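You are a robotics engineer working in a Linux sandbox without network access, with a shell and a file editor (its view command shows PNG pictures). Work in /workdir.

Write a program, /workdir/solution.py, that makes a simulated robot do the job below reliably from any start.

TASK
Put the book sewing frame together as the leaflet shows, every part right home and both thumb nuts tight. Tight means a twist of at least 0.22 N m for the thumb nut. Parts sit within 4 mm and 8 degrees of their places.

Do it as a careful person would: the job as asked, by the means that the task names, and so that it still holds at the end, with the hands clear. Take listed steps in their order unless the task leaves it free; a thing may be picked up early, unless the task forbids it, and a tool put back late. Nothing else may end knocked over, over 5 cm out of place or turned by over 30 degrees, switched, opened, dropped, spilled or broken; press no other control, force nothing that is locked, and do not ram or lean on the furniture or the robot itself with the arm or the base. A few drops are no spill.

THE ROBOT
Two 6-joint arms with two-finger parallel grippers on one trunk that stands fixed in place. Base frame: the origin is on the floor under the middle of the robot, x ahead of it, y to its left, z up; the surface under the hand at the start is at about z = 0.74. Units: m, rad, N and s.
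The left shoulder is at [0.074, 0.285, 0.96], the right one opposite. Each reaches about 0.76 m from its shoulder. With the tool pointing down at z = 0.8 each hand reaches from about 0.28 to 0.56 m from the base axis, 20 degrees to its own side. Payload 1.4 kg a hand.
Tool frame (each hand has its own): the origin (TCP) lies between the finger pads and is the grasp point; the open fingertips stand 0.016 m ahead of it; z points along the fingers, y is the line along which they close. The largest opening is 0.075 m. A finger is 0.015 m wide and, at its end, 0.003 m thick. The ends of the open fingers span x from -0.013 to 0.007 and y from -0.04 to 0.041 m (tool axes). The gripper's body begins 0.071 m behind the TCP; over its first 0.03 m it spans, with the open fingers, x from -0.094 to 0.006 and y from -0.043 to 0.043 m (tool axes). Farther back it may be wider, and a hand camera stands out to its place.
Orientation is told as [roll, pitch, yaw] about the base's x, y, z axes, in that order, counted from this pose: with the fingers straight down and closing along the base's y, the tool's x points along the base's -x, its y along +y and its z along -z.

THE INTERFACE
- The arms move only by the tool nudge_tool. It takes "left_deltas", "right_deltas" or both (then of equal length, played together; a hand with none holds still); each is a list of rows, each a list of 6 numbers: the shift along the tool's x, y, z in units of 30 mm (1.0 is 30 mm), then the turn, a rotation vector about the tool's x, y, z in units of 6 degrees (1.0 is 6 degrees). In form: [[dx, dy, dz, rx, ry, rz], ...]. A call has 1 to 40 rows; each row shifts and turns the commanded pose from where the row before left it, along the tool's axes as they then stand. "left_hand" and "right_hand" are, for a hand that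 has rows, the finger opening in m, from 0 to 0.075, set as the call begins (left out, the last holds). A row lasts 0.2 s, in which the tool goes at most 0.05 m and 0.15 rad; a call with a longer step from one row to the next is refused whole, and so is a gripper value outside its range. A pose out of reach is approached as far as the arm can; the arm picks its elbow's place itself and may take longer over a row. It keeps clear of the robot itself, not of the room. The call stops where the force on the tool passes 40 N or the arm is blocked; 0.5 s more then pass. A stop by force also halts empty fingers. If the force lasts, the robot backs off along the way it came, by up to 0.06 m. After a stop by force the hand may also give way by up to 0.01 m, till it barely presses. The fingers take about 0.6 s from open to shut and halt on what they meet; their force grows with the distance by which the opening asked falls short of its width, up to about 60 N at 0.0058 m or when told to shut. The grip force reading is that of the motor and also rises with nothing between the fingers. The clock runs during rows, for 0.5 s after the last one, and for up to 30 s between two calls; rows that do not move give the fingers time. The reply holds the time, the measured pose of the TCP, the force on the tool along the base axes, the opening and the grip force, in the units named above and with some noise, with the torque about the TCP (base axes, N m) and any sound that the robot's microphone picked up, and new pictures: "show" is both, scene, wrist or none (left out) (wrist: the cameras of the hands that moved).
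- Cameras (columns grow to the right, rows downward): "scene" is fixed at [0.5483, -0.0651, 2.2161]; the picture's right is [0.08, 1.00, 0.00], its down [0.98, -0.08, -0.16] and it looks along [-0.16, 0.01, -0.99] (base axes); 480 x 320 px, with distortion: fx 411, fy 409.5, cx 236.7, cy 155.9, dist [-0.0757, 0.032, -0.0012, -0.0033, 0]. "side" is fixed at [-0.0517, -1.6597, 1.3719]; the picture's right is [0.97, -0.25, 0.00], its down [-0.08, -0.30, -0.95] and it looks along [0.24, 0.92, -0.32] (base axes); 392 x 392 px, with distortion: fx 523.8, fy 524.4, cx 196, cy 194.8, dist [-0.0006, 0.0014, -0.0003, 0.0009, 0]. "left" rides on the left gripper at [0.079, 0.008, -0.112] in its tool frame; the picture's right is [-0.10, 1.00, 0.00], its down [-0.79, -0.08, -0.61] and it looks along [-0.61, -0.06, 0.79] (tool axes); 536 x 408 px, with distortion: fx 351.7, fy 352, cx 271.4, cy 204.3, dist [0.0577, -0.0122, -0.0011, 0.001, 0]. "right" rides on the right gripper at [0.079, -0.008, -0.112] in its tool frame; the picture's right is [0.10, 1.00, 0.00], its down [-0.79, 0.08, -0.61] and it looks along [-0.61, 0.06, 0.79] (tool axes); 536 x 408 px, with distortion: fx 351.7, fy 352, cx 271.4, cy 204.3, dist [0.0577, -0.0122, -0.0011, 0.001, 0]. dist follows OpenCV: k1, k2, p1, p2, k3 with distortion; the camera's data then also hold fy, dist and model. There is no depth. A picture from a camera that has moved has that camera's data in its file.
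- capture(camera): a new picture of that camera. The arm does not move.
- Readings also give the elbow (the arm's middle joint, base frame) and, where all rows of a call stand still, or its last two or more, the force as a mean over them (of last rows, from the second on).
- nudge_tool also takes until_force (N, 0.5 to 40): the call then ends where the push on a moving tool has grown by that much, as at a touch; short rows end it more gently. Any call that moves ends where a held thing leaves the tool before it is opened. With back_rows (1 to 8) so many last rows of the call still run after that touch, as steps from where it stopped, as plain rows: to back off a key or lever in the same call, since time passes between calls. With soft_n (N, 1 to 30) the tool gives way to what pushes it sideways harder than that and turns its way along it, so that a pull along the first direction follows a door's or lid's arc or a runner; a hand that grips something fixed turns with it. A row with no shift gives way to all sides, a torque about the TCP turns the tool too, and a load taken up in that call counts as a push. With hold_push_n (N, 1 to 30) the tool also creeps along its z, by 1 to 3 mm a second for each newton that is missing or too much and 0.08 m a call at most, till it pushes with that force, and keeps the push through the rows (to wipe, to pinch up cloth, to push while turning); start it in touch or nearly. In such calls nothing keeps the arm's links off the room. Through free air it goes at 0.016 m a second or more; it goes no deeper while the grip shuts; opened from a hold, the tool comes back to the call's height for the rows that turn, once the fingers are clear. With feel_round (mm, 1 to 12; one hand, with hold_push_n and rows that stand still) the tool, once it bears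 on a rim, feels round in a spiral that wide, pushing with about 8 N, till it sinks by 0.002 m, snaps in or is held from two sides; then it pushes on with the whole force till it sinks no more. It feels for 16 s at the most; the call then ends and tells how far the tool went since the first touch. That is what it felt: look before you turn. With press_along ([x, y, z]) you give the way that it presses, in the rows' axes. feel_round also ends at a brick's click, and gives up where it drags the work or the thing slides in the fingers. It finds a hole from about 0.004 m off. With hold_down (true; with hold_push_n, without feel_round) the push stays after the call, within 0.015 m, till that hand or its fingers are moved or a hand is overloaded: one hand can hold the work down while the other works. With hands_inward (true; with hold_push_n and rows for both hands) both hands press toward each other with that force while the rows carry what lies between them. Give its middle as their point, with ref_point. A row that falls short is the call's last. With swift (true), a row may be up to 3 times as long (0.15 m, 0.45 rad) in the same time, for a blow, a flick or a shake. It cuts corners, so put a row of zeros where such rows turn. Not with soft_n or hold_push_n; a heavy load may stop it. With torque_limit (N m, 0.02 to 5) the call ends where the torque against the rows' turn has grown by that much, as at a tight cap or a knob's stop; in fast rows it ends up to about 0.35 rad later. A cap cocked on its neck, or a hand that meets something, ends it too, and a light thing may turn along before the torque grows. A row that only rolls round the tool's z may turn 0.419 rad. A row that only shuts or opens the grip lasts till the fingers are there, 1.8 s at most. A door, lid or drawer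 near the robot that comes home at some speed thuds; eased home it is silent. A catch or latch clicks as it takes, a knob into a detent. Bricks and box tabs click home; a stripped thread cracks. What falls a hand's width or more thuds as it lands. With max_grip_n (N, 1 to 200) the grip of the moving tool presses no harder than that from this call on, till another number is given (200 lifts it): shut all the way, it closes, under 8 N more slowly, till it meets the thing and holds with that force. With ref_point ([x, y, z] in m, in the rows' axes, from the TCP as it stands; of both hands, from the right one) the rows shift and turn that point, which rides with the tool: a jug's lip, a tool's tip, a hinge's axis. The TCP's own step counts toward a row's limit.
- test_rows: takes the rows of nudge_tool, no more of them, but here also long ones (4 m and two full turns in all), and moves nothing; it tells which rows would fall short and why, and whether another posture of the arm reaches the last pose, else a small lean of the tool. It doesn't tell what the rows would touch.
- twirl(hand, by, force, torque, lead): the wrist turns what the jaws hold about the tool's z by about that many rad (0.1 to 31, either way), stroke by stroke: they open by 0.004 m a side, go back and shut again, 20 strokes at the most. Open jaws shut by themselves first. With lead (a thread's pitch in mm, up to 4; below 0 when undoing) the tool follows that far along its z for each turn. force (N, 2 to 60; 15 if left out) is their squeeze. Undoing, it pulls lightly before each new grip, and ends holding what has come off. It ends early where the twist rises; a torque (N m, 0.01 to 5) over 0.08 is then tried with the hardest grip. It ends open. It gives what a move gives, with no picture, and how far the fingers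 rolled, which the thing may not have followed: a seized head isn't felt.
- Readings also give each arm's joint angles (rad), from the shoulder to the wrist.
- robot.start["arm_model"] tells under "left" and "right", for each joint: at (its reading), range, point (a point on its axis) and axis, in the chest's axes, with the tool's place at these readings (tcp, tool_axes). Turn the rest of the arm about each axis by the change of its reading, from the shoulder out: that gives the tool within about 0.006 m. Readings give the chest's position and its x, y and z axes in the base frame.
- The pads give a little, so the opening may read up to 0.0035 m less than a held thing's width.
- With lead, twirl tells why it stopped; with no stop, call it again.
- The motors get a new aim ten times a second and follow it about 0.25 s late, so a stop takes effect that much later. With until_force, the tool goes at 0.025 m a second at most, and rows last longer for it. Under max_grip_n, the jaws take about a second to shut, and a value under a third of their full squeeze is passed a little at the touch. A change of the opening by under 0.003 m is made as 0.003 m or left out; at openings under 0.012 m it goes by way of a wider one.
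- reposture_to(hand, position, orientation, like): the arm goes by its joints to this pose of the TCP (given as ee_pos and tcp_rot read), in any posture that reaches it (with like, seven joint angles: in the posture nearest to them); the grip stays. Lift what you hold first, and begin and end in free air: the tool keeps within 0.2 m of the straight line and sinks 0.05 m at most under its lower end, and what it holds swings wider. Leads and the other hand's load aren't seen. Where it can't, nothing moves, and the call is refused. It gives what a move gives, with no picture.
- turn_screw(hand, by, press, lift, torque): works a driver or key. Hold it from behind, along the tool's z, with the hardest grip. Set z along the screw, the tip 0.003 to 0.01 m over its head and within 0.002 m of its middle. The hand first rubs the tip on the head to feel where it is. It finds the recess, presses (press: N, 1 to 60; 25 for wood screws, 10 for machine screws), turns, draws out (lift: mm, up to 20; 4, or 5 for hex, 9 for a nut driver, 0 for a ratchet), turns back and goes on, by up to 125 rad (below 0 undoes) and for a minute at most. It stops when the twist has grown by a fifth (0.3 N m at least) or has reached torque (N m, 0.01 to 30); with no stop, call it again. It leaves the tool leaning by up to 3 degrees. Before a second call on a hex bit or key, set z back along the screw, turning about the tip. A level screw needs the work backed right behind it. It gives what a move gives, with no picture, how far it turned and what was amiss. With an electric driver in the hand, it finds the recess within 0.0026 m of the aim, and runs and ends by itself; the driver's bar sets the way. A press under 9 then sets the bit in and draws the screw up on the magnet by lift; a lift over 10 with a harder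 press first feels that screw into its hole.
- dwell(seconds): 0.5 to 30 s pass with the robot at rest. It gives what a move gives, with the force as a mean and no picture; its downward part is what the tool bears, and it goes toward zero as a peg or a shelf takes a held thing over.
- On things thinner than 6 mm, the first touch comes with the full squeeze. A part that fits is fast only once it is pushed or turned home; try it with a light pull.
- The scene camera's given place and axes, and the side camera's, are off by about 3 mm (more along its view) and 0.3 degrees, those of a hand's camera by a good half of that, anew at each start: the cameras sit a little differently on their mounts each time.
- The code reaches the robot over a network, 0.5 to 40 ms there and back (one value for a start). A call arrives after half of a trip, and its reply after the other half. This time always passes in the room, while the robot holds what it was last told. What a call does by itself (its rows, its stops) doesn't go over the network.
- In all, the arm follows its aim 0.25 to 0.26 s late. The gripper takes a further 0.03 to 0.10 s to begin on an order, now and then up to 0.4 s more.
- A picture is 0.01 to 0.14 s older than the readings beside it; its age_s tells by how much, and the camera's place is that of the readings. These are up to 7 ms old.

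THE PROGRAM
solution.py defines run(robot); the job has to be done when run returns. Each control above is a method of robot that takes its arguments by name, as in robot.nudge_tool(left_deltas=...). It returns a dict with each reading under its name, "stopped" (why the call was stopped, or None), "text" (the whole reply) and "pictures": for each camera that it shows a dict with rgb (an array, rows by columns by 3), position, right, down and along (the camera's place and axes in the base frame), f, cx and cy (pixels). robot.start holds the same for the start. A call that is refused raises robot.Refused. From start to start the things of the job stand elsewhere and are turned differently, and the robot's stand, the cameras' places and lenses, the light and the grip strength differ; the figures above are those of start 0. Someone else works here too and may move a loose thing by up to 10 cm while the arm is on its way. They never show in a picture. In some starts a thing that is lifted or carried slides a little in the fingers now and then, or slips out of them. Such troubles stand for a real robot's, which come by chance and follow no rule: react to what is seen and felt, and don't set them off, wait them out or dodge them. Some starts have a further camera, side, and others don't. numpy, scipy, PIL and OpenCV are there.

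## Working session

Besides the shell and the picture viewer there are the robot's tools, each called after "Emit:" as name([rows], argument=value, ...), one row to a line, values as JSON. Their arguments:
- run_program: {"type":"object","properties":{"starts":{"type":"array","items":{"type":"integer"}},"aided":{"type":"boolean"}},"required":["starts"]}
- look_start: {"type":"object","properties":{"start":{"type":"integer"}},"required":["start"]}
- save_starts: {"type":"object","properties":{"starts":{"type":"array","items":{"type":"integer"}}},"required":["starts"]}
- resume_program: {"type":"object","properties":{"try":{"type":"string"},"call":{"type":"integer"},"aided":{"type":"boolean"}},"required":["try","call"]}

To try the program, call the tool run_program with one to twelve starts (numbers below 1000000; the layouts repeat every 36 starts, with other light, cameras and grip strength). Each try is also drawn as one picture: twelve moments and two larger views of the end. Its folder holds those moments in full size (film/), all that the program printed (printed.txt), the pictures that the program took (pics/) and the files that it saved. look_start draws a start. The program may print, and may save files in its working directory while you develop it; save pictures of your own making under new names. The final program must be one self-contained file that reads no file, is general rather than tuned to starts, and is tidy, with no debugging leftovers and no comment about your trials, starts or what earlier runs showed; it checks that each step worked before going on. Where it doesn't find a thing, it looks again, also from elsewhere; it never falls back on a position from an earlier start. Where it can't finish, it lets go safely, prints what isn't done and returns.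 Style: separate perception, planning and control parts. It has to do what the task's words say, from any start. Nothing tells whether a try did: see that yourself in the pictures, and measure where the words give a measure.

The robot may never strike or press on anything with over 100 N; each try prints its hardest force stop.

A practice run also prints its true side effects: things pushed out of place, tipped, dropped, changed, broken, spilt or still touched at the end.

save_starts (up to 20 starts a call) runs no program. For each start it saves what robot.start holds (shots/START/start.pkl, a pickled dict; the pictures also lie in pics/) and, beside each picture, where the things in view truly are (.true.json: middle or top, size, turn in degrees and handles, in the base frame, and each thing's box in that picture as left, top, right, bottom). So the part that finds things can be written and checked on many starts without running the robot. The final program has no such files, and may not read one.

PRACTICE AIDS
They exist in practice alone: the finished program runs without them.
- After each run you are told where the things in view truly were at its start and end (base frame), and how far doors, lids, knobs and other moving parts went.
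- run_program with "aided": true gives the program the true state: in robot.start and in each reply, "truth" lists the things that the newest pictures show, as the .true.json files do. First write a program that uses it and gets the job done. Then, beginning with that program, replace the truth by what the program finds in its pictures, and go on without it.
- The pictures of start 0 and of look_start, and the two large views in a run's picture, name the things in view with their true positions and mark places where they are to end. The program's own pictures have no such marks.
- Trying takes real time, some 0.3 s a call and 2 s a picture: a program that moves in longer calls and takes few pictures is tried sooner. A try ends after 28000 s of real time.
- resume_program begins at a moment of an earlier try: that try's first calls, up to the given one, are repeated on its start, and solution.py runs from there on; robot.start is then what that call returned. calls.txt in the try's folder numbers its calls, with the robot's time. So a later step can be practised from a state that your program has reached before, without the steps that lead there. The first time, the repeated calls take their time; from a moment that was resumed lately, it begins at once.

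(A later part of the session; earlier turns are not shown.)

```bash
cd /workdir; cat src/d_vision.py src/e_world.py src/f_eyes.py
```

```text
# ======================================================================================================
# Perception
# ======================================================================================================

Match = namedtuple("Match", "twist information share count score")


def sample(image, pixels):
    flat = np.ascontiguousarray(pixels.reshape(-1, pixels.shape[-2], 2), np.float32)
    values = cv2.remap(image, flat, None, cv2.INTER_LINEAR, borderMode=cv2.BORDER_REPLICATE)
    return values.reshape(pixels.shape[:-1] + image.shape[2:])


class Picture:
    """One picture with its lens. Points are given in the camera's axes."""

    def __init__(self, camera, data):
        self.camera = camera
        self.rgb = np.asarray(data["rgb"], np.float32)
        self.size = np.array(self.rgb.shape[1::-1])
        self.focal = np.array([data["f"], data.get("fy", data["f"])], float)
        self.centre = np.array([data["cx"], data["cy"]], float)
        self.distortion = np.array(data.get("dist", np.zeros(5)), float)
        self.covered = np.zeros(self.rgb.shape[:2], np.uint8)
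        self._logs = {}

    def logs(self, blur):
        if blur not in self._logs:
            self._logs[blur] = np.log(cv2.GaussianBlur(self.rgb, (0, 0), blur) + 6)
        return self._logs[blur]

    def project(self, points):
        depth = np.maximum(points[..., 2], 1e-3)
        x, y = points[..., 0] / depth, points[..., 1] / depth
        k1, k2, p1, p2, k3 = self.distortion
        r = np.minimum(x * x + y * y, 1.6)
        gain = 1 + r * (k1 + r * (k2 + r * k3)) + 2 * np.clip(p1 * y + p2 * x, -0.05, 0.05)
        return np.stack([x * gain + p2 * r, y * gain + p1 * r], -1) * self.focal + self.centre

    def rays(self, pixels):
        lens = np.array([[self.focal[0], 0, self.centre[0]], [0, self.focal[1], self.centre[1]], [0, 0, 1]])
        flat = cv2.undistortPoints(np.array(pixels, float).reshape(-1, 1, 2), lens, self.distortion)[:, 0]
        return np.column_stack([flat, np.ones(len(flat))])

    def shows(self, points, border=3):
        """Which points fall inside the picture and are not behind the camera's own hand."""
        pixels = self.project(points)
        inside = (points[..., 2] > 0.03) & ((pixels > border) & (pixels < self.size - 1 - border)).all(-1)
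        column, row = np.round(pixels[inside]).astype(int).T
        inside[inside] = self.covered[row, column] == 0
        return inside


class EdgeFit:
    """Finds the pose near a guess at which a shape's edges lie on those of a picture."""

    EDGE_NOISE = 0.3
    INDEPENDENT_SAMPLES = 25

    def __init__(self, picture, visible_edges, guess, covariance):
        self.picture, self.visible_edges, self.guess = picture, visible_edges, guess
        self.covariance = covariance + np.diag([1e-10] * 3 + [1e-8] * 3)
        self.prior = np.linalg.inv(self.covariance)

    def promise(self):
        """A quick measure of how well the guess may turn out."""
        edges = self.visible_edges(self.guess)
        return self._starts(edges)[0][0] * len(edges.points) ** 0.5 if len(edges.points) else 0

    def best(self, least=14):
        edges = self.visible_edges(self.guess)
        if len(edges.points) < least:
            return None
        matches = [self._refine(twist, reach, least) for _, twist, reach in self._starts(edges)]
        return max(filter(None, matches), key=lambda match: match.score, default=None)

    def _drawn(self, edges, twist):
        """The pixels of the edges, their outward normals, and the pixels' change with the twist."""
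        placed = self.guess @ from_twist(twist)
        step, points = 1e-5, edges.points
        moves = [edges.tangents, edges.outward, X, Y, Z] + [np.cross(axis, points) for axis in (X, Y, Z)]
        pixels = self.picture.project(apply(placed, np.array([points] + [points + step * m for m in moves])))
        change = (pixels[1:] - pixels[0]) / step
        normals = unit(change[0][:, ::-1] * [1, -1])
        normals *= np.where((normals * change[1]).sum(1) < 0, -1, 1)[:, None]
        return pixels[0], normals, change[2:].transpose(1, 2, 0)

    def _contrast(self, kinds, pixels, normals, blur):
        """From -1 to 1, how much the picture looks like each edge at these pixels."""
        logs, reach = self.picture.logs(blur), normals * (0.7 + blur)
        fall = sample(logs, pixels - reach) - sample(logs, pixels + reach)
        return np.where(kinds == ANY, 0.7 * np.tanh(norm(fall) / 0.4), np.tanh((fall * CONTRASTS[kinds]).sum(-1) / 0.25))

    def _starts(self, edges):
        """A few distinct twists that look promising, drawn from the prior, each with a score and a search range."""
        pixels, normals, change = self._drawn(edges, np.zeros(6))
        root = np.linalg.cholesky(self.covariance)
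        spread = math.sqrt(((change @ root) ** 2).sum((1, 2)).mean())
        if spread < 1.2:
            return [(self._contrast(edges.kinds, pixels[None], normals, 1).mean(), np.zeros(6), 3)]
        some = slice(None, None, len(pixels) // 160 + 1)
        pixels, normals, change, kinds = pixels[some], normals[some], change[some], edges.kinds[some]
        blur = 1 if spread < 5 else 2 if spread < 14 else 4
        draws = np.random.default_rng(0).normal(size=(int(min(4000, 150 * spread)), 6)) * 1.3
        draws[0] = 0
        twists = draws @ root.T
        moved = pixels + np.tensordot(twists, change, (1, 2))
        scores = self._contrast(kinds, moved, normals, blur).mean(1) - 0.002 * (draws ** 2).sum(1)
        starts, floor = [], scores.max() - 0.4 * abs(scores.max())
        while len(starts) < 5 and scores.max() >= floor:
            k = scores.argmax()
            starts.append((scores[k], twists[k], 2 + 2 * blur))
            scores[norm(moved - moved[k]).mean(1) < 1 + 1.5 * blur] = -np.inf
        return starts

    def _offsets(self, kinds, pixels, normals, reach):
        """How far outward the picture's edge lies from each sample, and how sure that is."""
        steps = np.arange(-reach - 1.5, reach + 1.51, 0.5)
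        line = pixels + steps[:, None, None] * normals
        along = normals[:, ::-1] * [1, -1]
        profile = sum(sample(self.picture.rgb, line + k * along) for k in (-1, 0, 1)) / 3
        slope = norm(gaussian_filter1d(profile, 1.4, axis=0, order=1, mode="nearest")) * 2
        peak = (slope >= np.roll(slope, 1, 0)) & (slope > np.roll(slope, -1, 0)) & (abs(steps) <= reach)[:, None]
        sure = np.clip(self._contrast(kinds, line, normals, 0.7) * 2 - 0.2, 0, 1) * np.clip(slope / 3 - 0.5, 0, 1)
        appeal = peak * sure * np.sqrt(slope) * np.exp(-(steps[:, None] / reach) ** 2)
        k, n = appeal[1:-1].argmax(0) + 1, np.arange(len(pixels))
        before, at, after = slope[k - 1, n], slope[k, n], slope[k + 1, n]
        fine = np.clip(0.25 * (before - after) / np.minimum(before - 2 * at + after, -1e-6), -0.5, 0.5)
        return steps[k] + fine, (sure * peak)[k, n]

    def _refine(self, twist, reach, least):
        for turn, reach in enumerate([reach, reach, max(3, reach // 2), 3, 2.5, 2.5]):
            if turn % 2 == 0:
                edges = self.visible_edges(self.guess @ from_twist(twist))
                if len(edges.points) < least:
                    return None
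            pixels, normals, change = self._drawn(edges, twist)
            rows = (change * normals[:, :, None]).sum(1)
            offsets, sure = self._offsets(edges.kinds, pixels, normals, reach)
            trust = min(1.0, self.INDEPENDENT_SAMPLES / max(sure.sum(), 1)) / self.EDGE_NOISE ** 2
            vague = np.hypot(1, VAGUENESS[edges.kinds] * norm(rows[:, :3]))
            for scale in (reach / 2, reach / 3, reach / 4):
                weights = trust * sure / (vague + (offsets / scale) ** 2 / vague) ** 2
                information = rows.T @ (weights[:, None] * rows)
                step = np.linalg.solve(information + self.prior, rows.T @ (weights * offsets) - self.prior @ twist)
                twist, offsets = twist + step, offsets - rows @ step
        hits = (sure * np.exp(-(offsets / (0.85 * vague)) ** 4)).sum()
        score = hits - 0.3 * len(sure) - 0.3 * twist @ self.prior @ twist
        return Match(twist, information, hits / len(sure), len(sure), score)


# ------------------------------------------------------------------------------------------------------
# The world: one Kalman filter over the arms' errors, the cameras' mounts and the poses of the things
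# ------------------------------------------------------------------------------------------------------


def spread(shift, turn):
    """A twist's covariance from standard deviations in mm and degrees."""
    return np.diag(np.concatenate([np.broadcast_to(shift, 3) * MM, np.broadcast_to(turn, 3) * DEG]) ** 2)


def adjoint(t):
    out = np.zeros((6, 6))
    out[:3, :3] = out[3:, 3:] = t[:3, :3]
    out[:3, 3:] = np.cross(t[:3, 3], t[:3, :3].T).T
    return out


class Node:
    """Something with an uncertain pose relative to a parent."""

    def __init__(self, world, name, shape=None):
        self.name, self.shape = name, shape
        self.parent, self.local = None, np.eye(4)
        self.slot = world.allot(self, 6)

    def pose(self):
        return self.local if self.parent is None else self.parent.pose() @ self.local

    def motion(self, size):
        """How the node moves, in base axes, with each number of the filter."""
        out = np.zeros((6, size)) if self.parent is None else self.parent.motion(size)
        out[:, self.slot] = adjoint(self.pose())
        return out

    def correct(self, change):
        self.local = self.local @ from_twist(change)


class Linkage:
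    """Where an arm's tool truly is: its joint readings with their offsets, sag and play."""

    PLAY = np.array([4.5, 0.6, 0.6, 0.6, 2.0, 1.0]) * 1e-3
    DOUBT = np.array([0.025, 0.025, 0.025, 0.05, 0.05, 0.05, 0.012, 0.012, 0.012, 0.008, 0.002, 0.001, 0.004, 0.004, 0.003])

    def __init__(self, world, kinematics):
        self.kinematics = kinematics
        self.q, self.leaning = np.zeros(6), np.zeros(6)
        self.errors = np.zeros(len(self.DOUBT))
        self.slot = world.allot(self, len(self.DOUBT))
        world.covariance[self.slot, self.slot] = np.diag(self.DOUBT ** 2)

    def _effects(self, q, leaning):
        upper, fore, wrist = np.moveaxis(np.cumsum(q[..., 1:4], -1), -1, 0)
        out = np.zeros(q.shape + (12,)) + np.eye(6, 12)
        out[..., 1, 6] = 0.6 * np.sin(upper) + 0.5 * np.sin(fore)
        out[..., 2, 7], out[..., 3, 8], out[..., 4, 9] = np.sin(fore), np.sin(wrist), np.sin(q[..., 4]) * np.cos(wrist)
        out[..., 0, 10], out[..., 4, 11] = leaning[0], leaning[4]
        return out

    def _true_joints(self, q, leaning):
        return q - self.PLAY * leaning + self._effects(q, leaning) @ self.errors[:12]

    def tool(self, q, leaning=np.zeros(6)):
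        return pose(self.errors[12:]) @ self.kinematics.tool(self._true_joints(q, leaning))

    def joints(self, tool, leaning=np.zeros(6)):
        """The joint readings at which the tool truly has this pose."""
        true = self.kinematics.joints(pose(-self.errors[12:]) @ tool)
        q = true - self.errors[:6]
        return q + true - self._true_joints(q, leaning)

    def pose(self):
        return self.tool(self.q, self.leaning)

    def jacobian(self):
        return self.kinematics.jacobian(self._true_joints(self.q, self.leaning))

    def motion(self, size):
        joints = adjoint(pose(self.pose()[:3, 3])) @ self.jacobian()
        out = np.zeros((6, size))
        out[:, self.slot] = np.hstack([joints @ self._effects(self.q, self.leaning), np.eye(6, 3)])
        return out

    def correct(self, change):
        self.errors = self.errors + change


class World:
    MODEL_DOUBT = spread(0.1, 0.05)

    def __init__(self):
        self.members, self.things = [], []
        self.covariance = np.zeros((0, 0))

    def allot(self, member, size):
        self.members.append(member)
        self.covariance = np.pad(self.covariance, (0, size))
        return slice(len(self.covariance) - size, len(self.covariance))

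    def put(self, node, parent, local, covariance):
        """Gives a node a new pose and forgets what was known about it."""
        node.parent, node.local = parent, local
        self.covariance[node.slot, :] = self.covariance[:, node.slot] = 0
        self.covariance[node.slot, node.slot] = covariance
        if node.shape is not None and node not in self.things:
            self.things.append(node)
        return node

    def loosen(self, node, covariance, about=np.eye(4)):
        """Adds doubt, given in the frame `about` of the node's own frame."""
        self.covariance[node.slot, node.slot] += adjoint(about) @ covariance @ adjoint(about).T

    def fade(self, node, keep, covariance):
        """Lets a node's pose drift back toward its parent's."""
        node.local = from_twist(keep * twist_between(np.eye(4), node.local))
        self.covariance[node.slot, :] *= keep
        self.covariance[:, node.slot] *= keep
        self.loosen(node, (1 - keep ** 2) * covariance)

    def relation(self, node, other):
        """How the node moves against another, in its own axes, with each number of the filter."""
        size = len(self.covariance)
        return adjoint(inverse(node.pose())) @ (node.motion(size) - (0 if other is None else other.motion(size)))

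    def hand_over(self, node, parent):
        """Gives a node a new parent and leaves it where it is."""
        change = np.eye(len(self.covariance))
        change[node.slot] = self.relation(node, parent)
        self.covariance = change @ self.covariance @ change.T
        node.parent, node.local = parent, node.pose() if parent is None else inverse(parent.pose()) @ node.pose()

    def relabel(self, node, turn):
        """Turns a node's frame by a symmetry of its shape."""
        change = np.eye(len(self.covariance))
        change[node.slot, node.slot] = adjoint(inverse(turn))
        self.covariance, node.local = change @ self.covariance @ change.T, node.local @ turn

    def doubt(self, node, other):
        relation = self.relation(node, other)
        return relation @ self.covariance @ relation.T + self.MODEL_DOUBT

    def absorb(self, node, camera, match):
        doubt, cross = self.doubt(node, camera), self.covariance @ self.relation(node, camera).T
        shrink = np.linalg.solve(np.eye(6) + match.information @ doubt, match.information)
        self._update(cross @ np.linalg.solve(doubt, match.twist), cross @ shrink @ cross.T)

    def constrain(self, node, other, rows, misses, noise):
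        """Takes in that rows @ (the node's twist against the other) equals the misses."""
        rows = np.atleast_2d(rows) @ self.relation(node, other)
        cross = self.covariance @ rows.T
        gain = cross @ np.linalg.inv(rows @ cross + np.eye(len(rows)) * np.square(noise))
        self._update(gain @ np.atleast_1d(misses), gain @ cross.T)

    def _update(self, change, shrink):
        self.covariance = self.covariance - (shrink + shrink.T) / 2
        for member in self.members:
            member.correct(change[member.slot])


# ------------------------------------------------------------------------------------------------------
# Following known things in pictures
# ------------------------------------------------------------------------------------------------------


def camera_pose(data):
    left, _, right = np.linalg.svd(np.array([data["right"], data["down"], data["along"]], float).T)
    return pose(data["position"], left @ right)


def subset(edges, keep):
    return Edges(*(column[keep] for column in edges))


class Eyes:
    def __init__(self, robot, world, arms):
        self.robot, self.world, self.arms = robot, world, arms
        self.cameras = {}
        for name, data in robot.start["pictures"].items():
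            camera = self.cameras[name] = Node(world, name)
            if name in arms:
                mount = inverse(read_tool(robot.start, name)) @ camera_pose(data)
                world.put(camera, arms[name].hand, mount, spread(1.8, 0.2))
                self.check_mount(self.picture(name, data))
            else:
                world.put(camera, None, camera_pose(data), spread((3, 3, 6), 0.3))

    def take(self, name):
        return self.picture(name, self.robot.capture(camera=name)["pictures"][name])

    def picture(self, name, data):
        picture = Picture(self.cameras[name], data)
        if name in self.arms:
            pieces = [np.array([[0.007, y, z] for y in (-0.08, 0.08) for z in (-0.065, -0.1)])]
            for rings, sign in itertools.product(((FINGER_END, FINGER_KNEE), (FINGER_KNEE, FINGER_ROOT)), (1, -1)):
                piece = np.vstack(rings + (() if rings[0] is FINGER_END else (FINGER_ROOT - 0.012 * Z,)))
                pieces.append((piece + Y * self.arms[name].opening / 2) * [1, sign, 1])
            for piece in pieces:
                pixels = picture.project(apply(inverse(picture.camera.local), piece))
                cv2.fillConvexPoly(picture.covered, cv2.convexHull(np.round(pixels).astype(np.int32)), 1)
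            picture.covered = cv2.dilate(picture.covered, np.ones((5, 5), np.uint8))
        return picture

    def check_mount(self, picture):
        """Corrects a hand camera's mount by the outline of the fingers."""
        arm, camera = self.arms[picture.camera.name], picture.camera
        points = np.vstack([np.linspace(a, b, 12)[2:-2] for a, b in FINGER_OUTLINE]) + Y * arm.opening / 2
        tangents = np.repeat(unit(FINGER_OUTLINE[:, 1] - FINGER_OUTLINE[:, 0]), 8, axis=0)
        points, tangents = (np.vstack([half, half * [1, -1, 1]]) for half in (points, tangents))
        edges = Edges(points, tangents, np.cross(tangents, X), np.full(len(points), ANY))
        match = EdgeFit(picture, lambda _: edges, inverse(camera.local), self.world.doubt(arm.hand, camera)).best()
        if match and match.share > 0.4:
            self.world.absorb(arm.hand, camera, match)

    def unhidden(self, picture, points, ignore=()):
        """Which points, in base axes, the picture should show."""
        lens = picture.camera.pose()
        eye = lens[:3, 3]
        seen = picture.shows(apply(inverse(lens), points))
        if not seen.any():
            return seen
        lines, depth = unit(points - eye), norm(points - eye)
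        for other in self.world.things:
            if other in ignore:
                continue
            placed = other.pose()
            middle = apply(placed, other.shape.middle) - eye
            if (norm(np.cross(lines[seen], middle)) < other.shape.radius).any():
                back = inverse(placed)
                seen &= ~other.shape.hides(apply(back, eye), apply(back, points - 0.004 * lines), 0.7 * MM)
        for name, arm in self.arms.items():
            if name != picture.camera.name:
                balls = arm.balls()
                along = np.clip(lines @ (balls[:, :3] - eye).T, 0, depth[:, None])
                apart = norm(eye + along[..., None] * lines[:, None] - balls[:, :3])
                seen &= (apart > balls[:, 3] + 0.006).all(1)
        return seen

    def fit(self, picture, thing, doubt=None):
        """Sets up the fit of a thing to a picture, starting from where it is believed to be."""
        lens, shape, guess = picture.camera.pose(), thing.shape, thing.pose()
        doubt = self.world.doubt(thing, picture.camera) if doubt is None else doubt

        def visible_edges(seen_as):
            eye = inverse(seen_as)[:3, 3]
            edges = shape.edges(eye)
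            edges = subset(edges, picture.shows(apply(seen_as, edges.points)))
            edges = subset(edges, ~shape.hides(eye, edges.points + 0.001 * edges.outward, -0.15 * MM))
            edges = subset(edges, self.unhidden(picture, apply(guess, edges.points), (thing,)))
            beyond = eye + 30 * (edges.points + 0.001 * edges.outward - eye)
            kinds = edges.kinds.copy()
            for other in self.world.things if shape.kind == WOOD else ():
                if other.shape.kind in (WOOD, WALNUT):
                    back = np.eye(4) if other is thing else inverse(other.pose()) @ guess
                    behind = other.shape.hides(apply(back, eye), apply(back, beyond), 0) & (edges.kinds == WOOD)
                    kinds[behind & (kinds >= 0)] = -1 if other.shape.kind == WOOD else BRASS
            return subset(edges._replace(kinds=kinds), kinds >= 0)

        return EdgeFit(picture, visible_edges, inverse(lens) @ guess, doubt)

    def track(self, picture, thing, share=0.5):
        """Corrects the world by a thing's edges. True: found. False: not where it should be. None: out of view."""
        match = self.fit(picture, thing).best()
        if match is None:
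            return None
        if match.share >= share:
            self.world.absorb(thing, picture.camera, match)
        return bool(match.share >= share)
```

```bash
cd /workdir; cat src/g_bench.py
```

```text
# ------------------------------------------------------------------------------------------------------
# Finding things on the table
# ------------------------------------------------------------------------------------------------------

TABLE_LEVEL = 0.74
FURNITURE = ("bed", "stand")
HALF_TURN = pose(axes=rot_z(math.pi))

# What makes each material stand out in log(red, green, blue).
HUES = {WOOD: (2, -1, 0), WALNUT: (1, -1, 0), BRASS: (0.7, 0.7, -1), TEAL: (-1, 0, 1.3), RED: (1.2, -1, 0),
        BLACK: (0.3, -1.3, 0)}

# How far a part may be off in its seat, in its own axes, and may shift in the fingers at a touch, in the tool's.
SEATED_PLAY = {"anchor": spread((0.5, 0.5, 0.1), (2, 0.3, 1.5)), "upright": spread((0.4, 0.4, 0.1), (0.2, 0.2, 1)),
               "collar": spread((0.3, 0.3, 0.1), 0), "crossbar": spread((0.5, 0.5, 0.1), (0.2, 0.1, 0.2)),
               "nut": spread((0.3, 0.3, 0.1), (1, 1, 15)), "hanger": spread((0.5, 0.5, 0.1), (0.5, 0.5, 2))}
IN_HAND_PLAY = spread((0.3, 0.05, 0.3), (0.1, 1, 0.1))


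def resting(kind, tilt, spin=0):
    """A thing's pose as it lies on the plane z = 0."""
    axes = rot_x(tilt * DEG) @ rot_z(spin * DEG)
    return pose(-(KINDS[kind].shape.surface @ axes[2]).min() * Z, axes)


def level_frame(thing):
    """The base's axes at a thing's middle, in the thing's own frame."""
    return pose(thing.shape.middle, thing.pose()[:3, :3].T)


def middle_of(thing):
    return apply(thing.pose(), thing.shape.middle)


def sight_range(shape):
    return 0.38 + 2 * shape.radius


def hull(pixels):
    return cv2.convexHull(np.asarray(pixels, np.float32).reshape(-1, 2))[:, 0]


def centroid(polygon):
    moments = cv2.moments(polygon)
    return np.array([moments["m10"], moments["m01"]]) / moments["m00"] if moments["m00"] > 1 else polygon.mean(0)


def overlap(a, b):
    shared = cv2.intersectConvexConvex(a, b)[0]
    return shared / max(cv2.contourArea(a) + cv2.contourArea(b) - shared, 1e-6)


def on_level(picture, pixels, level):
    lens = picture.camera.pose()
    rays = picture.rays(pixels) @ lens[:3, :3].T
    return lens[:3, 3] + rays * ((level - lens[2, 3]) / np.minimum(rays[:, 2:], -0.05))


def silhouette(picture, seen):
    """The outline of points in the camera's axes, cut off at the picture's border."""
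    return hull(np.clip(picture.project(seen), 0, picture.size - 1))


class Bench:
    """The things on the table, as far as the pictures have shown them."""

    FOUND = 0.55

    def __init__(self, world, arms, eyes):
        self.world, self.arms, self.eyes = world, arms, eyes
        self.things = {kind: [Node(world, kind, spec.shape) for _ in range(spec.count)] for kind, spec in KINDS.items()}
        self.bed = self.things["bed"][0]
        self.level, self.outline, self.leaflet = TABLE_LEVEL, None, None
        self.unread = self.things["bed"] + self.things["stand"]

    def knows(self, thing):
        return thing in self.world.things

    def lose(self, thing):
        if self.knows(thing):
            self.world.hand_over(thing, None)
            self.world.things.remove(thing)

    def take_up(self, part, arm):
        """Notes that a part is in a hand, whose fingers have centred it between them."""
        self.world.hand_over(part, arm.hand)
        arm.held, tool, grip = part, inverse(part.local), KINDS[part.name].grip
        self.world.loosen(part, spread((0.6, 3, 0.6), (3, 1.5, 3)), tool)
        points = np.outer((grip.low, grip.high), Z) * MM
        if grip.line is not None:
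            points = np.vstack([points, points[0] + 0.02 * np.cross(Z, grip.line)])
        rows = np.hstack([np.tile(tool[:3, 1], (len(points), 1)), np.cross(points, tool[:3, 1])])
        self.world.constrain(part, arm.hand, rows, -apply(part.local, points)[:, 1], 0.25 * MM)

    def missing(self):
        """The kinds of which something has yet to be found."""
        waiting = [kind for kind, _ in stand_load(1)] if self.unread else []
        return [kind for kind, things in self.things.items() if kind not in waiting and not all(map(self.knows, things))]

    def inset(self, points):
        """How far points lie inside the table's outline."""
        inward = unit(np.roll(self.outline, -1, 0) - self.outline) @ [[0, 1], [-1, 0]]
        return (points[..., :2] @ inward.T - (self.outline * inward).sum(1)).min(-1)

    def floor(self, point):
        """The level of what lies under a point."""
        for thing in filter(self.knows, self.things["bed"] + self.things["stand"]):
            top = thing.shape.solids[0].half
            if (abs(apply(inverse(thing.pose()), point)) < top)[:2].all():
                return self.level + 2 * top[2]
        return self.level

    def overlook(self):
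        """Finds the table and the large things with the scene camera. Returns places where something else lies."""
        picture = self.eyes.take("scene")
        if self.outline is None:
            self._find_table(picture)
        for thing in filter(self.knows, self.things["bed"] + self.things["stand"]):
            self.eyes.track(picture, thing)
        for kind in ("bed", "stand", "crossbar"):
            self._discover(picture, kind, np.inf)
        return [place for _, place in self._blobs(picture, "nut", False)]

    def look(self, arm):
        """Takes a picture with a hand camera. Tells for each thing whether it was found; None if out of view."""
        picture = self.eyes.take(arm.side)
        eye = picture.camera.pose()[:3, 3]
        near = [thing for thing in self.world.things if norm(middle_of(thing) - eye) < sight_range(thing.shape)]
        seen = {thing: self._follow(picture, thing) for thing in sorted(near, key=lambda thing: -thing.shape.radius)}
        for thing in filter(seen.get, self.unread[:]):
            (self._read_bed if thing is self.bed else self._read_stand)(picture, thing)
        for kind in self.missing():
            seen.update((thing, True) for thing in self._discover(picture, kind, sight_range(KINDS[kind].shape)))
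        return seen

    def _follow(self, picture, thing):
        """Tracks a thing, and widens the search where it may have slid."""
        found = self.eyes.track(picture, thing)
        if found is not False or (thing.parent is not None and thing.parent.shape is not None):
            return found
        slide, about = spread((6, 6, 0), (0, 0, min(10, 0.4 / thing.shape.radius))), level_frame(thing)
        if thing.parent is not None:
            slide, about = spread((5, 0.3, 8), (0.5, 10, 0.5)), inverse(thing.local)
        doubt = self.world.doubt(thing, picture.camera) + adjoint(about) @ slide @ adjoint(about).T
        match = self.eyes.fit(picture, thing, doubt).best()
        if match is None or match.share < self.FOUND:
            return False
        self.world.loosen(thing, slide, about)
        self.world.absorb(thing, picture.camera, match)
        return True

    def _find_table(self, picture):
        """Finds the outline of the green table top and the leaflet that stands on it."""
        green = picture.logs(1) @ np.float32([-0.7, 1, -0.3])
        green = cv2.morphologyEx((green > 0.5 * np.percentile(green, 88)).astype(np.uint8), cv2.MORPH_OPEN, np.ones((3, 3)))
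        contours = cv2.findContours(green, cv2.RETR_EXTERNAL, cv2.CHAIN_APPROX_SIMPLE)[0]
        self.outline = hull(on_level(picture, max(contours, key=cv2.contourArea), self.level)[:, :2]).astype(float)
        blue = cv2.dilate(picture.logs(1)[..., 2], np.ones((3, 3)))
        paper = (1 - green) * np.clip((blue - np.median(blue[green > 0])) / 0.4, 0, 1)
        looks = cv2.GaussianBlur(np.dstack([paper, green]).astype(np.float32), (0, 0), 1.5)
        face = [(0.7 * z, y, z) for y in np.linspace(-0.195, 0.195, 7) for z in (0.012, 0.07, 0.14, 0.22)]
        around = [(-0.012, y, 0) for y in np.linspace(-0.2, 0.2, 7)] + [(0.004, y, 0) for y in (-0.24, -0.225, 0.225, 0.24)]
        chance, back = np.random.default_rng(0), inverse(picture.camera.pose())
        best, scope = np.array([[0.7, 0, 0]]), np.array([0.3, 0.5, 0.9])
        for count in (20000, 200, 100, 50):
            tries = (best + scope * chance.uniform(-1, 1, (count, len(best), 3))).reshape(-1, 3)
            poses = pose(tries * [1, 1, 0] + self.level * Z, rot_z(tries[:, 2]))
            values = sample(looks, picture.project(apply(back @ poses, np.array(face + around))))
            scores = values[:, :len(face), 0].mean(1) + values[:, len(face):, 1].mean(1)
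            order = np.argsort(-scores * (self.inset(apply(poses, 0.1 * X)) > 0))
            best, scope, self.leaflet = tries[order[:30]], scope / 6, poses[order[0]]

    def _read_bed(self, picture, bed):
        """Finds out along which side of the bed its slots are."""
        plain, bed.shape, scores = bed.shape, bed_shape(), []
        for _ in range(2):
            match = self.eyes.fit(picture, bed).best()
            scores.append(match.score if match else 0)
            self.world.relabel(bed, HALF_TURN)
        if scores[1] > scores[0]:
            self.world.relabel(bed, HALF_TURN)
        if abs(scores[0] - scores[1]) > 20:
            self.unread.remove(bed)
        else:
            bed.shape = plain

    def _read_stand(self, picture, stand):
        """Finds out which way round a stand is, and so where its parts are."""
        def load(turn, outer):
            parts = []
            for kind, local in stand_load(outer):
                parts.append(next(part for part in self.things[kind] if not self.knows(part)))
                self.world.put(parts[-1], stand, turn @ local, SEATED_PLAY[kind] + spread((0.5, 0.5, 0), 0))
            return parts

        options = []
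        for form in itertools.product(KINDS["stand"].symmetries, (1, -1)):
            parts = load(*form)
            matches = [self.eyes.fit(picture, part).best() for part in parts]
            options.append((sum(match.share for match in matches if match), form))
            for part in parts:
                self.lose(part)
        (second, _), (best, form) = sorted(options, key=lambda option: option[0])[-2:]
        if best > max(1.5, second + 0.7):
            self.unread.remove(stand)
            self.world.relabel(stand, form[0])
            stand.shape = stand_shape(form[1])
            for part in load(np.eye(4), form[1]):
                self.eyes.track(picture, part)

    def _unexplained(self, picture, raised):
        """A mask of where in a picture a missing thing could show: on the table, or raised on the bed or a stand."""
        back = inverse(picture.camera.pose())
        grid = np.stack(np.meshgrid(*(np.arange(2, size, 4) for size in picture.size)), -1)
        places = on_level(picture, grid, self.level + 0.01).reshape(*grid.shape[:2], 3)
        mask = cv2.resize((self.inset(places) > -0.015).astype(np.uint8), picture.size.tolist()) * (1 - picture.covered)
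        for thing in self.world.things:
            patches = [thing.shape.surface] if not raised or thing.name not in FURNITURE else thing.shape.holes
            for seen in (apply(back @ thing.pose(), patch) for patch in patches):
                if (seen[:, 2] > 0.02).any():
                    outline = np.round(hull(picture.project(seen[seen[:, 2] > 0.02]))).astype(np.int32)
                    cv2.polylines(cv2.fillConvexPoly(mask, outline, 0), [outline], True, 0, 3)
        return mask

    def _blobs(self, picture, kind, raised):
        """Outlines and places of the patches that have a kind's colour and about its size, the boldest first."""
        shape, mask = KINDS[kind].shape, self._unexplained(picture, raised)
        if not mask.any():
            return []
        hue = picture.logs(1) @ np.float32(HUES[shape.kind])
        sides = np.sort(np.ptp(shape.patch, axis=0))
        back, blobs = inverse(picture.camera.pose()), []
        for threshold in np.linspace(*np.percentile(hue[mask > 0], [40, 100]), 14)[2:-1]:
            contours = cv2.findContours(mask * (hue > threshold), cv2.RETR_LIST, cv2.CHAIN_APPROX_SIMPLE)[0]
            for contour in contours:
                area, outline = -cv2.contourArea(contour, True), hull(contour)
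                if area < max(3, 0.6 * cv2.contourArea(outline)):
                    continue
                place = on_level(picture, centroid(outline), self.level + 0.027 + sides[0] / 2)[0]
                place = on_level(picture, centroid(outline), self.floor(place) + sides[0] / 2)[0]
                scale = picture.focal[0] / apply(back, place)[2]
                length = max(cv2.minAreaRect(outline)[1]) / scale
                if 0.4 * sides[0] * sides[2] < area / scale ** 2 < 2 * sides[1] * sides[2] and 0.65 < length / sides[2] < 1.6:
                    same = next((b for b in blobs if norm(b[0][1] - place) < 0.4 * sides[1]), None)
                    if same is None:
                        blobs.append(same := [])
                    same.append((outline, place))
        return [same[len(same) // 2] for same in sorted(blobs, key=len, reverse=True)[:8]]

    def _guesses(self, picture, kind, outline, place, former):
        """The resting poses in which a thing would fill a patch's outline, turned as little as may be from the former."""
        spec, back, guesses = KINDS[kind], inverse(picture.camera.pose()), []
        for rest in spec.rests:
            span = math.pi / (spec.turns if rest[0] % 180 == 0 else 1)
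            for yaw in heading(former) + np.arange(-span, span, min(0.39, 0.016 / spec.shape.radius)):
                placed = pose(axes=rot_z(yaw)) @ resting(kind, *rest)
                middle = apply(placed, spec.shape.patch).mean(0)
                placed[:3, 3] += [*(place - middle)[:2], self.floor(place)]
                for _ in range(3):
                    drawn = silhouette(picture, apply(back @ placed, spec.shape.patch))
                    wanted, got = on_level(picture, [centroid(outline), centroid(drawn)], self.floor(place) + middle[2])
                    placed[:3, 3] += wanted - got
                guesses.append((overlap(drawn, outline), placed))
        enough = max(0.4, max(share for share, _ in guesses) - 0.005 / spec.shape.radius - 0.05)
        return [placed for share, placed in guesses if share >= enough]

    def _discover(self, picture, kind, within):
        """Fits the missing things of a kind to the patches of a picture, and returns those that were found."""
        lost = [thing for thing in self.things[kind] if not self.knows(thing)]
        raised = kind not in FURNITURE and any(thing.local[2, 3] > 0 for thing in lost)
        found = []
        for outline, place in self._blobs(picture, kind, raised) if lost else ():
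            thing = min(lost, key=lambda thing: norm(middle_of(thing) - place), default=None)
            if thing and norm(place - picture.camera.pose()[:3, 3]) < within and self._identify(picture, thing, outline, place):
                lost.remove(thing)
                found.append(thing)
        return found

    def _identify(self, picture, thing, outline, place):
        former, tries = thing.local, []

        def suppose(placed, covariance):
            self.world.put(thing, None, placed, 0)
            self.world.loosen(thing, covariance, level_frame(thing))
            return self.eyes.fit(picture, thing)

        size = thing.shape.radius
        seed = spread((1 + 20 * size, 1 + 20 * size, 0), (0, 0, min(8, 0.4 / size)))
        guesses = sorted(self._guesses(picture, thing.name, outline, place, former),
                         key=lambda guess: -suppose(guess, seed).promise())
        may_lean = thing.name not in FURNITURE and picture.camera.name in self.arms
        for wobble in (spread(0, 0), spread((0, 0, 3), (10, 10, 0)))[:1 + may_lean]:
            for guess in guesses[:3]:
                match = suppose(guess, seed + wobble).best(least=25)
                if match and match.share > self.FOUND:
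                    tries.append((match.score * (0.75 if wobble.any() else 1), guess, wobble, match))
        if not tries:
            self.lose(thing)
            thing.local = former
            return False
        _, guess, wobble, match = max(tries, key=lambda entry: entry[0])
        suppose(guess, spread((20, 20, 0), (0, 0, 10)) + wobble)
        self.world.absorb(thing, picture.camera, match)
        return True
```

```bash
cd /workdir; cat src/h_plan.py src/i_plan.py
```

```text
# ======================================================================================================
# Planning
# ======================================================================================================

LOWEST_JOINTS = np.array([-1.9, -0.9, 0.55, -1.46, -1.4, -1.98])
HIGHEST_JOINTS = np.array([1.9, 1.95, 2.72, 1.49, 1.4, 1.98])
EASY_JOINTS = np.array([[-1.5, -0.5, 1.5, -1.1, -0.3, -1.4], [1.5, 1.6, 2.4, 1.2, 0.3, 1.4]])
TRUNK = Shape(BLACK, 1000).box((0, 0, 830), (326, 860, 126)).cylinder(130, 0, 860).cylinder(80, 860, 1700)
FAR = 0.04


class Room:
    """Tells how far groups of balls are from a set of bodies, each a shape with its pose."""

    def __init__(self, bodies):
        solids = [(placed @ pose(solid.centre), *solid[1:]) for shape, placed in bodies for solid in shape.solids]
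        placed, self.half, self.round = (np.array(column) for column in zip(*solids))
        self.back = inverse(placed)

    @staticmethod
    def _distance(points, half, is_round):
        x, y, z = np.moveaxis(abs(points), -1, 0)
        x, y = np.where(is_round, np.sqrt(x * x + y * y), x), np.where(is_round, 0, y)
        x, y, z = x - half[..., 0], y - half[..., 1], z - half[..., 2]
        return np.sqrt(sum(np.maximum(d, 0) ** 2 for d in (x, y, z))) + np.minimum(np.maximum(np.maximum(x, y), z), 0)

    def clearance(self, balls):
        """For balls[case, group, member], the least distance in each case, up to FAR."""
        middles = balls[..., :3].mean(2)
        radii = (norm(balls[..., :3] - middles[:, :, None]) + balls[..., 3]).max(2)
        rough = self._distance(apply(self.back, middles.reshape(-1, 3)), self.half[:, None], self.round[:, None])
        rough = rough.reshape(-1, *radii.shape)
        solid, case, group = np.nonzero(rough - radii < np.minimum((rough + radii).min((0, 2)), FAR)[:, None])
        near, least = balls[case, group], np.full(len(balls), FAR)
        fine = self._distance(apply(self.back[solid], near[..., :3]), self.half[solid, None], self.round[solid, None])
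        np.minimum.at(least, case, (fine - near[..., 3]).min(1))
        return least


def shape_balls(shape, placed):
    points = apply(placed, shape.surface[np.linspace(0, len(shape.surface) - 1, 84).astype(int)])
    points = points[np.argsort(points[:, np.ptp(points, axis=0).argmax()])]
    return np.column_stack([points, np.zeros(84)]).reshape(-1, 14, 4)


def way_length(a, b):
    return norm((b - a) * [0.45, 0.4, 0.35, 0.25, 0.2, 0.14])


class Planner:
    """Postures and paths for one arm among the given bodies, with its fingers so far open and maybe a load."""

    def __init__(self, arm, level, bodies, opening, load=None):
        self.arm, self.level = arm, level
        self.room, self.trunk = Room([(TRUNK, np.eye(4))] + bodies), Room([(TRUNK, np.eye(4))])
        self.bare = hand_balls(opening)
        self.hand = np.concatenate([self.bare, shape_balls(*load)]) if load else self.bare

    def joints(self, tools):
        q = self.arm.linkage.joints(tools)
        return np.where(((q > LOWEST_JOINTS) & (q < HIGHEST_JOINTS)).all(-1, keepdims=True), q, np.nan)

    def strain(self, tools):
        """How awkward the postures for these tool poses are; infinite at the joints' limits."""
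        q = self.arm.linkage.joints(tools)
        low, high = EASY_JOINTS
        beyond = np.maximum((low - q) / (low - LOWEST_JOINTS), (q - high) / (HIGHEST_JOINTS - high)).clip(0)
        return np.where((beyond < 0.9).all(-1), beyond ** 2 @ [1, 1, 3, 1, 1, 1], np.inf)

    def clearance(self, q):
        hand = placed_balls(self.arm.linkage.tool(q), self.hand)
        limbs = arm_balls(self.arm.kinematics, q)
        balls = np.concatenate([hand, limbs[:, None]], 1)
        as_read = placed_balls(self.arm.kinematics.tool(q), self.bare[:-1])
        few = hand[:, :, 10, None]
        own = norm(few[..., :3] - limbs[:, None, :4, :3]) - few[..., 3] - limbs[:, None, :4, 3]
        return np.min([self.room.clearance(balls), (balls[..., 2] - balls[..., 3]).min((1, 2)) - self.level + 0.003,
                       1.3 * (self.trunk.clearance(as_read) - 0.006), own.min((1, 2)) - 0.01], 0)

    def crowding(self, tools):
        """How tight it gets for tools[case, stage]; infinite where the arm would touch something."""
        gaps = self.clearance(self.arm.linkage.joints(tools.reshape(-1, 4, 4))).reshape(tools.shape[:2])
        return np.where(gaps.min(1) > 0.0012, (np.maximum(1 - gaps / 0.01, 0) ** 2).mean(1), np.inf)

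    def cheapest(self, tools, costs):
        """The cost and the index of the best of tools[case, stage]."""
        costs = costs + self.strain(tools).mean(1)
        order, best = np.argsort(costs), (np.inf, 0)
        for first in range(0, len(order), 16):
            some = order[first:first + 16]
            some = some[costs[some] < best[0]]
            if not len(some):
                break
            best = min(best, *zip(costs[some] + self.crowding(tools[some]), some))
        return best

    def route(self, end, wanted=0.022):
        """Postures, one for each row, on a free way from where the arm is to the end; None if there is none."""
        ends = np.array([self.arm.q, end])
        gaps = np.maximum(self.clearance(ends), [-0.03, -0.002])

        def joined(a, b):
            path = np.linspace(a, b, math.ceil(way_length(a, b) / 0.008) + 2)[1:]
            need = (gaps - 0.0015 + 0.12 * way_length(path[:, None], ends)).min(1).clip(max=wanted)
            return all((self.clearance(path[k::4]) >= need[k::4]).all() for k in range(min(4, len(path))))

        if joined(*ends):
            return self._paced(ends)
        outs = [[[q]] + [[q, up] for up in self._raised(q) if joined(q, up)] for q in ends]
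        pairs = sorted(itertools.product(*outs), key=lambda pair: self._total(pair[0] + pair[1][::-1]))
        way = next((a + b[::-1] for a, b in pairs[1:] if joined(a[-1], b[-1])), None) or self._explore(outs, joined)
        return None if way is None else self._paced(way)

    @staticmethod
    def _total(way):
        return sum(map(way_length, way, way[1:]))

    def _raised(self, q):
        """Postures above and behind the given one."""
        tool = self.arm.linkage.tool(q)
        back = -tool[:3, 2]
        shifts = np.array([0.025 * Z, 0.06 * Z, 0.13 * Z, 0.03 * back, 0.08 * back, 0.02 * Z - 0.08 * X, 0.04 * (X + Z)])
        options = [option for option in self.joints(pose(shifts) @ tool) if np.isfinite(option).all()]
        return options + [np.clip(q - [0, lift, -bend, 0, 0, 0], LOWEST_JOINTS, HIGHEST_JOINTS)
                          for lift, bend in ((0.25, 0), (0.5, 0.1), (0.9, 0.3))]

    def _explore(self, trees, joined):
        """Grows random trees from both ends till they meet, and then cuts the corners."""
        chance = np.random.default_rng(0)
        ends = np.array([tree[0][0] for tree in trees])
        low = np.maximum(ends.min(0) - [0.4, 1.0, 0.6, 0.8, 0.6, 0.6], LOWEST_JOINTS)
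        high = np.minimum(ends.max(0) + [0.4, 0.1, 0.6, 0.4, 0.6, 0.6], HIGHEST_JOINTS)
        for turn in range(900):
            mine, theirs, aim = trees[turn % 2], trees[1 - turn % 2], chance.uniform(low, high)
            branch = mine[way_length(np.array([b[-1] for b in mine]), aim).argmin()]
            q = branch[-1] + (aim - branch[-1]) * min(1, chance.uniform(0.03, 0.15) / way_length(branch[-1], aim))
            if not joined(branch[-1], q):
                continue
            mine.append(branch + [q])
            other = theirs[way_length(np.array([b[-1] for b in theirs]), q).argmin()]
            if joined(q, other[-1]):
                way, kept = (mine[-1] + other[::-1])[::1 - 2 * (turn % 2)], [0]
                while kept[-1] < len(way) - 1:
                    k = kept[-1]
                    kept.append(next(n for n in range(len(way) - 1, k, -1) if n == k + 1 or joined(way[k], way[n])))
                return [way[k] for k in kept]
        return None

    def _paced(self, way):
        """Spaces the rows of a way: short ones near things and toward its end."""
        path = np.vstack([way[0]] + [np.linspace(a, b, math.ceil(way_length(a, b) / 0.006) + 2)[1:]
                                     for a, b in zip(way, way[1:])])
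        steps = way_length(path[:-1], path[1:])
        pace = np.clip(1.4 * minimum_filter1d(self.clearance(path[1:]), 7), 0.012, 0.05)
        pace = np.minimum(pace, 0.004 + 0.8 * np.cumsum(steps[::-1])[::-1])
        times = np.concatenate([[0], np.cumsum(steps / pace + 1e-9)])
        rows = np.linspace(0, times[-1], math.ceil(times[-1]) + 1)[1:]
        return np.column_stack([np.interp(rows, times, joint) for joint in path.T])


# ------------------------------------------------------------------------------------------------------
# Taking parts from one place to another
# ------------------------------------------------------------------------------------------------------

Transfer = namedtuple("Transfer", "cost arm grasp goal")
NO_TRANSFER = Transfer(np.inf, None, None, None)
APPROACH = 0.045
LIFT = 0.03
OVERHEAD = 0.022
PAD_TIP, PAD_MIDLINE = np.array([-0.5, 0, 15]) * MM, unit([-0.35, 0, -1])


def open_width(kind):
    return (KINDS[kind].grip.width + 14) * MM


def grasps(kind, placed):
    """Tool poses, in a part's frame, for taking it as it lies, and a cost for each."""
    shape, grip, up = KINDS[kind].shape, KINDS[kind].grip, placed[2, :3]
    lines = rot_z(np.arange(24) * 15 * DEG) @ X if grip.line is None else np.array([grip.line, -grip.line])
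    options = list(itertools.product(lines[abs(lines @ up) < 0.4], np.linspace(-0.72, 0.84, 14), grip.holds))
    if not options:
        return np.zeros((0, 4, 4)), np.zeros(0)
    lines, tilts, holds = (np.array(column) for column in zip(*options))
    ahead = unit(np.cross(lines, up))
    axes = np.stack([ahead, lines, np.cross(ahead, lines)], -1) @ rot_y(-tilts) @ FINGERS_DOWN
    rise = up @ axes
    corners = np.vstack([FINGER_END, FINGER_KNEE]) + Y * open_width(kind) / 2 - PAD_TIP
    lowest = (rise @ np.vstack([corners, corners * [1, -1, 1]]).T).min(1)
    height = holds * MM @ up - (shape.surface @ up).min()
    below = np.minimum(0.009, np.maximum(height - 0.0025, 0.8 * height))
    spots = PAD_TIP + PAD_MIDLINE * ((below + lowest) / (rise @ PAD_MIDLINE))[:, None]
    tools = pose(holds * MM, axes) @ pose(-spots)
    bearing = holds[:, None] * [MM, MM, 0] + np.arange(grip.low + 0.5, grip.high)[:, None] * MM * Z
    x, _, z = np.moveaxis(apply(inverse(tools), bearing), -1, 0) / MM
    covered = ((x < 5.5) & (z < 14) & (x > 0.83 * z - 18.5)).sum(1)
    costs = 2 / np.maximum(covered, 1) + 8 * (lines @ up) ** 2 + (holds[:, 0] / 60) ** 2
    return tools[covered >= 5], costs[covered >= 5]


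def staged(tools, rises, backs):
    """For each tool pose, the same raised and the same drawn back along the fingers."""
    return np.stack([pose(rise * Z) @ tools for rise in rises] + [tools @ pose(-back * Z) for back in backs], -3)


def plan_placing(planner, tools, costs, goals, depth):
    """The cost, the grasp and the goal with which a part is best set down, or slid down by a depth."""
    placings = (goals[:, None] @ tools).reshape(-1, 4, 4)
    costs = np.tile(costs, len(goals)) + 0.6 * (placings[:, 2, 0] + 0.25) ** 2
    able = np.flatnonzero((placings[:, 2, 2] < -0.15) & np.isfinite(costs))
    if not len(able):
        return np.inf, None, None
    short = pose(min(0.005, depth / 4) * Z) @ placings[able]
    cost, k = planner.cheapest(staged(short, (0, depth + OVERHEAD), (0.025,)), costs[able])
    return cost, tools[able[k] % len(tools)], goals[able[k] // len(tools)]


def plan_transfer(bench, kind, placed, goals, depth, bodies, bodies_then=None):
    """The best way for either arm to take a part from where it is placed to one of the goals."""
    tools, costs = grasps(kind, placed)
    options = [NO_TRANSFER]
    for arm in bench.arms.values():
        planner = Planner(arm, bench.level, bodies, open_width(kind))
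        stages = staged(placed @ tools, (0, LIFT), (APPROACH / 2, APPROACH))
        picking = costs + planner.strain(stages).mean(1)
        able = np.flatnonzero(np.isfinite(picking))
        if len(able):
            picking = picking[able] + planner.crowding(stages[able])
            planner = Planner(arm, bench.level, bodies_then or bodies, open_width(kind))
            cost, grasp, goal = plan_placing(planner, tools[able], picking, goals, depth)
            options.append(Transfer(cost, arm, grasp, goal))
    return min(options, key=lambda option: option.cost)


# ------------------------------------------------------------------------------------------------------
# Laying the work out
# ------------------------------------------------------------------------------------------------------

LEAFLET_BULK = functools.reduce(lambda shape, k: shape.box((80 + 16 * k, 0, 23 * k), (250 - 32 * k, 450, 46 * k)),
                                range(1, 7), Shape(ANY, 1000))
STAND_BULK = Shape(ANY, 1000).box((0, 0, 105), (190, 135, 210))
UNSEEN_TABLE = Shape(ANY, 1000).box((700, 0, 840), (800, 1600, 210))
PARKED = np.array([1.55, -0.25, 1.75, 1.25, 0, 0])
STROKE_STEP = 0.125


def bodies_of(bench, but=()):
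    """The shape and pose of everything that an arm has to keep clear of."""
    bodies = [(STAND_BULK if thing.name == "stand" and thing in bench.unread else thing.shape, thing.pose())
              for thing in bench.world.things if thing not in but]
    return bodies + [(UNSEEN_TABLE, np.eye(4)) if bench.leaflet is None else (LEAFLET_BULK, bench.leaflet)]


def frame_bodies(bed, seat):
    """The frame on a bed at this pose, as it stands when a seat is the last of its step to be filled."""
    done = SEATS[:max(k for k, other in enumerate(SEATS) if other.kind == seat.kind) + 1]
    return [(KINDS["bed"].shape, bed)] + [(KINDS[other.kind].shape, bed @ seat_on_bed(other)) for other in done if other != seat]


def goals_of(bed, seat):
    return bed @ seat_on_bed(seat) @ KINDS[seat.kind].symmetries


def gaps(bodies, shape, poses):
    """How far a shape is from the bodies at each of the poses."""
    return Room(bodies).clearance(placed_balls(poses, np.pad(shape.surface[None, ::2], ((0, 0), (0, 0), (0, 1)))))


def plan_view(bench, point, distance, arms, earlier):
    """An arm and a tool pose from which its camera sees a point, if possible from elsewhere than the earlier places."""
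    best = (np.inf, None, None)
    for arm in arms:
        planner = Planner(arm, bench.level, bodies_of(bench), WIDEST)
        mount = bench.eyes.cameras[arm.side].local
        yaw, tilt, reach = (a.ravel() for a in np.meshgrid(np.arange(24) * 15 * DEG, np.linspace(-0.4, 0.5, 7), (1, 1.15, 1.3)))
        target = apply(mount, unit([0, -0.2, 1]) * distance * reach[:, None])
        tools = pose(point, rot_z(yaw) @ rot_y(-tilt) @ FINGERS_DOWN) @ pose(-target)
        eyes = apply(tools, mount[:3, 3])
        costs = planner.strain(tools) + (tilt + 0.1) ** 2 + 3 * (reach - 1)
        costs += sum(2 * np.exp(-(norm(eyes - eye) / (0.4 * distance)) ** 2) for eye in earlier)
        costs += 0.5 * np.nan_to_num(way_length(arm.q, arm.linkage.joints(tools)))
        for k in np.argsort(costs):
            if costs[k] >= best[0]:
                break
            q, sight = planner.joints(tools[k]), np.linspace(eyes[k], point + 0.015 * Z, 40)[:-5]
            if planner.clearance(q[None])[0] > 0.03 and planner.room.clearance(np.pad(sight, ((0, 0), (0, 1)))[None, None])[0] > 0.012:
                best = (costs[k], arm, tools[k])
    return best[1:]


def plan_strokes(bench, place, bodies):
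    """The cost, the arm, the grasp and the headings of the best stroke for turning a nut down at a place."""
    tools, _ = grasps("nut", np.eye(4))
    tools = tools[(tools[:, 1, 1] > 0.999) & (tools[:, 0, 2] > -0.01)][::2][:3]
    headings = np.arange(math.pi, -math.pi, -STROKE_STEP)
    options = [(np.inf, None, None, None)]
    for arm, grasp in itertools.product(bench.arms.values(), tools):
        planner = Planner(arm, bench.level, bodies, open_width("nut"))
        stages = staged(pose(place, rot_z(headings)) @ grasp, (0,), (0.02,))
        q = planner.joints(stages)
        able = (q[..., 2] > 0.95).all(1) & (abs(q[:, 0, 3:]) < [1.35, 1.1, 1.9]).all(1)
        if able.any() and bodies:
            able[able] = planner.clearance(q[able, 0]) > 0.0015
        runs = [list(run) for ok, run in itertools.groupby(range(len(able)), able.__getitem__) if ok]
        run = max(runs, key=len, default=[])
        if len(run) > 6:
            cost = 2 / (len(run) * STROKE_STEP) + 1.5 * grasp[0, 2] ** 2 + 3 * (np.maximum(1.5 - q[run, 0, 2], 0) ** 2).mean()
            options.append((cost, arm, grasp, headings[run]))
    return min(options, key=lambda option: option[0])


def slide(start, end, count):
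    """Poses along the bed's way from one pose to another."""
    return np.array([start @ from_twist(twist_between(start, end) * share) for share in np.linspace(0, 1, count)])


def plan_bed(bench):
    """Where the bed should stand, so that the crossbar and the nuts are within easy reach."""
    now, shape = bench.bed.pose(), bench.bed.shape
    stands = [(stand.shape, stand.pose()) for stand in bench.things["stand"]]
    loose = [thing for thing in bench.world.things if thing.parent is None and thing.name not in FURNITURE]
    spare = min(0.015, gaps(stands, shape, now[None])[0] - 0.001)
    bar, nuts = STEPS[3][0], STEPS[4]
    bar_grasps = grasps("crossbar", np.eye(4))
    planners = [Planner(arm, bench.level, [], open_width("crossbar")) for arm in bench.arms.values()]
    moves = np.array(list(itertools.product(np.arange(-0.24, 0.061, 0.03), np.linspace(-0.08, 0.08, 5), (-0.25, 0, 0.25))))
    moves = moves[abs(moves[:, 2]) < 4.5 * norm(moves[:, :2]) + 0.001]
    efforts = 3 * norm(moves * [1, 1.5, 0.4])
    efforts += 0.6 * (efforts > 0.001)
    best = (np.inf, now)
    for effort, (x, y, turn) in sorted(zip(efforts, map(tuple, moves))):
        bed = pose((x, y, 0)) @ now @ pose(axes=rot_z(turn))
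        way = slide(now, bed, 7)
        if effort + 1.2 > best[0]:
            break
        if effort > 0.001 and (gaps(stands, shape, way).min() < spare or bench.inset(apply(bed, shape.surface)).min() < 0.01):
            continue
        cost = effort + min(plan_placing(p, *bar_grasps, goals_of(bed, bar), bar.depth * MM)[0] for p in planners)
        cost += sum(plan_strokes(bench, (bed @ seat_on_bed(nut))[:3, 3], [])[0] for nut in nuts)
        cost += sum(20 * max(0, 0.36 - (bed @ seat_on_bed(nut))[0, 3]) for nut in nuts)
        if cost < best[0] and effort > 0.001:
            cost += 0.15 * sum(gaps([(shape, at) for at in way], thing.shape, thing.pose()[None])[0] < 0.015 for thing in loose)
        if cost < best[0]:
            best = (cost, bed)
    return best[1]


def free_spots(bench, kind, bodies, chance):
    """Poses at which a part could be laid on the table, those nearest to where an arm works best first."""
    shape, count = KINDS[kind].shape, 4000
    places = np.column_stack([chance.uniform([0.24, -0.62], [0.6, 0.62], (count, 2)), np.full(count, bench.level)])
    rest = resting(kind, *KINDS[kind].rests[0])
    spots = pose(places, rot_z(chance.uniform(0, 2 * math.pi, count))) @ pose(-apply(rest, shape.middle) * [1, 1, 0]) @ rest
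    spots = spots[bench.inset(apply(spots, shape.surface[::8])).min(1) > 0.022]
    spots = spots[gaps(bodies, shape, spots) > 0.018] if len(spots) else spots
    reach = np.min([norm((spots[:, :3, 3] - arm.kinematics.base)[:, :2]) for arm in bench.arms.values()], 0)
    return spots[np.argsort(abs(reach - 0.32) + chance.uniform(0, 0.15, len(spots)))]


def plan_shift(bench, part, bodies, keep_off, onward, chance, first_choice=None):
    """A transfer that lays a part down where it is handier. onward tells the cost of going on from a pose."""
    options = []
    spots = list(free_spots(bench, part.name, bodies + keep_off, chance)[:250])
    for spot in spots if first_choice is None else [first_choice] + spots:
        step = plan_transfer(bench, part.name, part.pose(), spot @ KINDS[part.name].symmetries, 0, bodies)
        if np.isfinite(step.cost):
            options.append(step._replace(cost=step.cost + min(onward(spot), 50) + norm((spot - part.pose())[:3, 3])))
        if sum(option.cost < 50 for option in options) >= 10:
            break
    return min(options, key=lambda option: option.cost, default=NO_TRANSFER)
```

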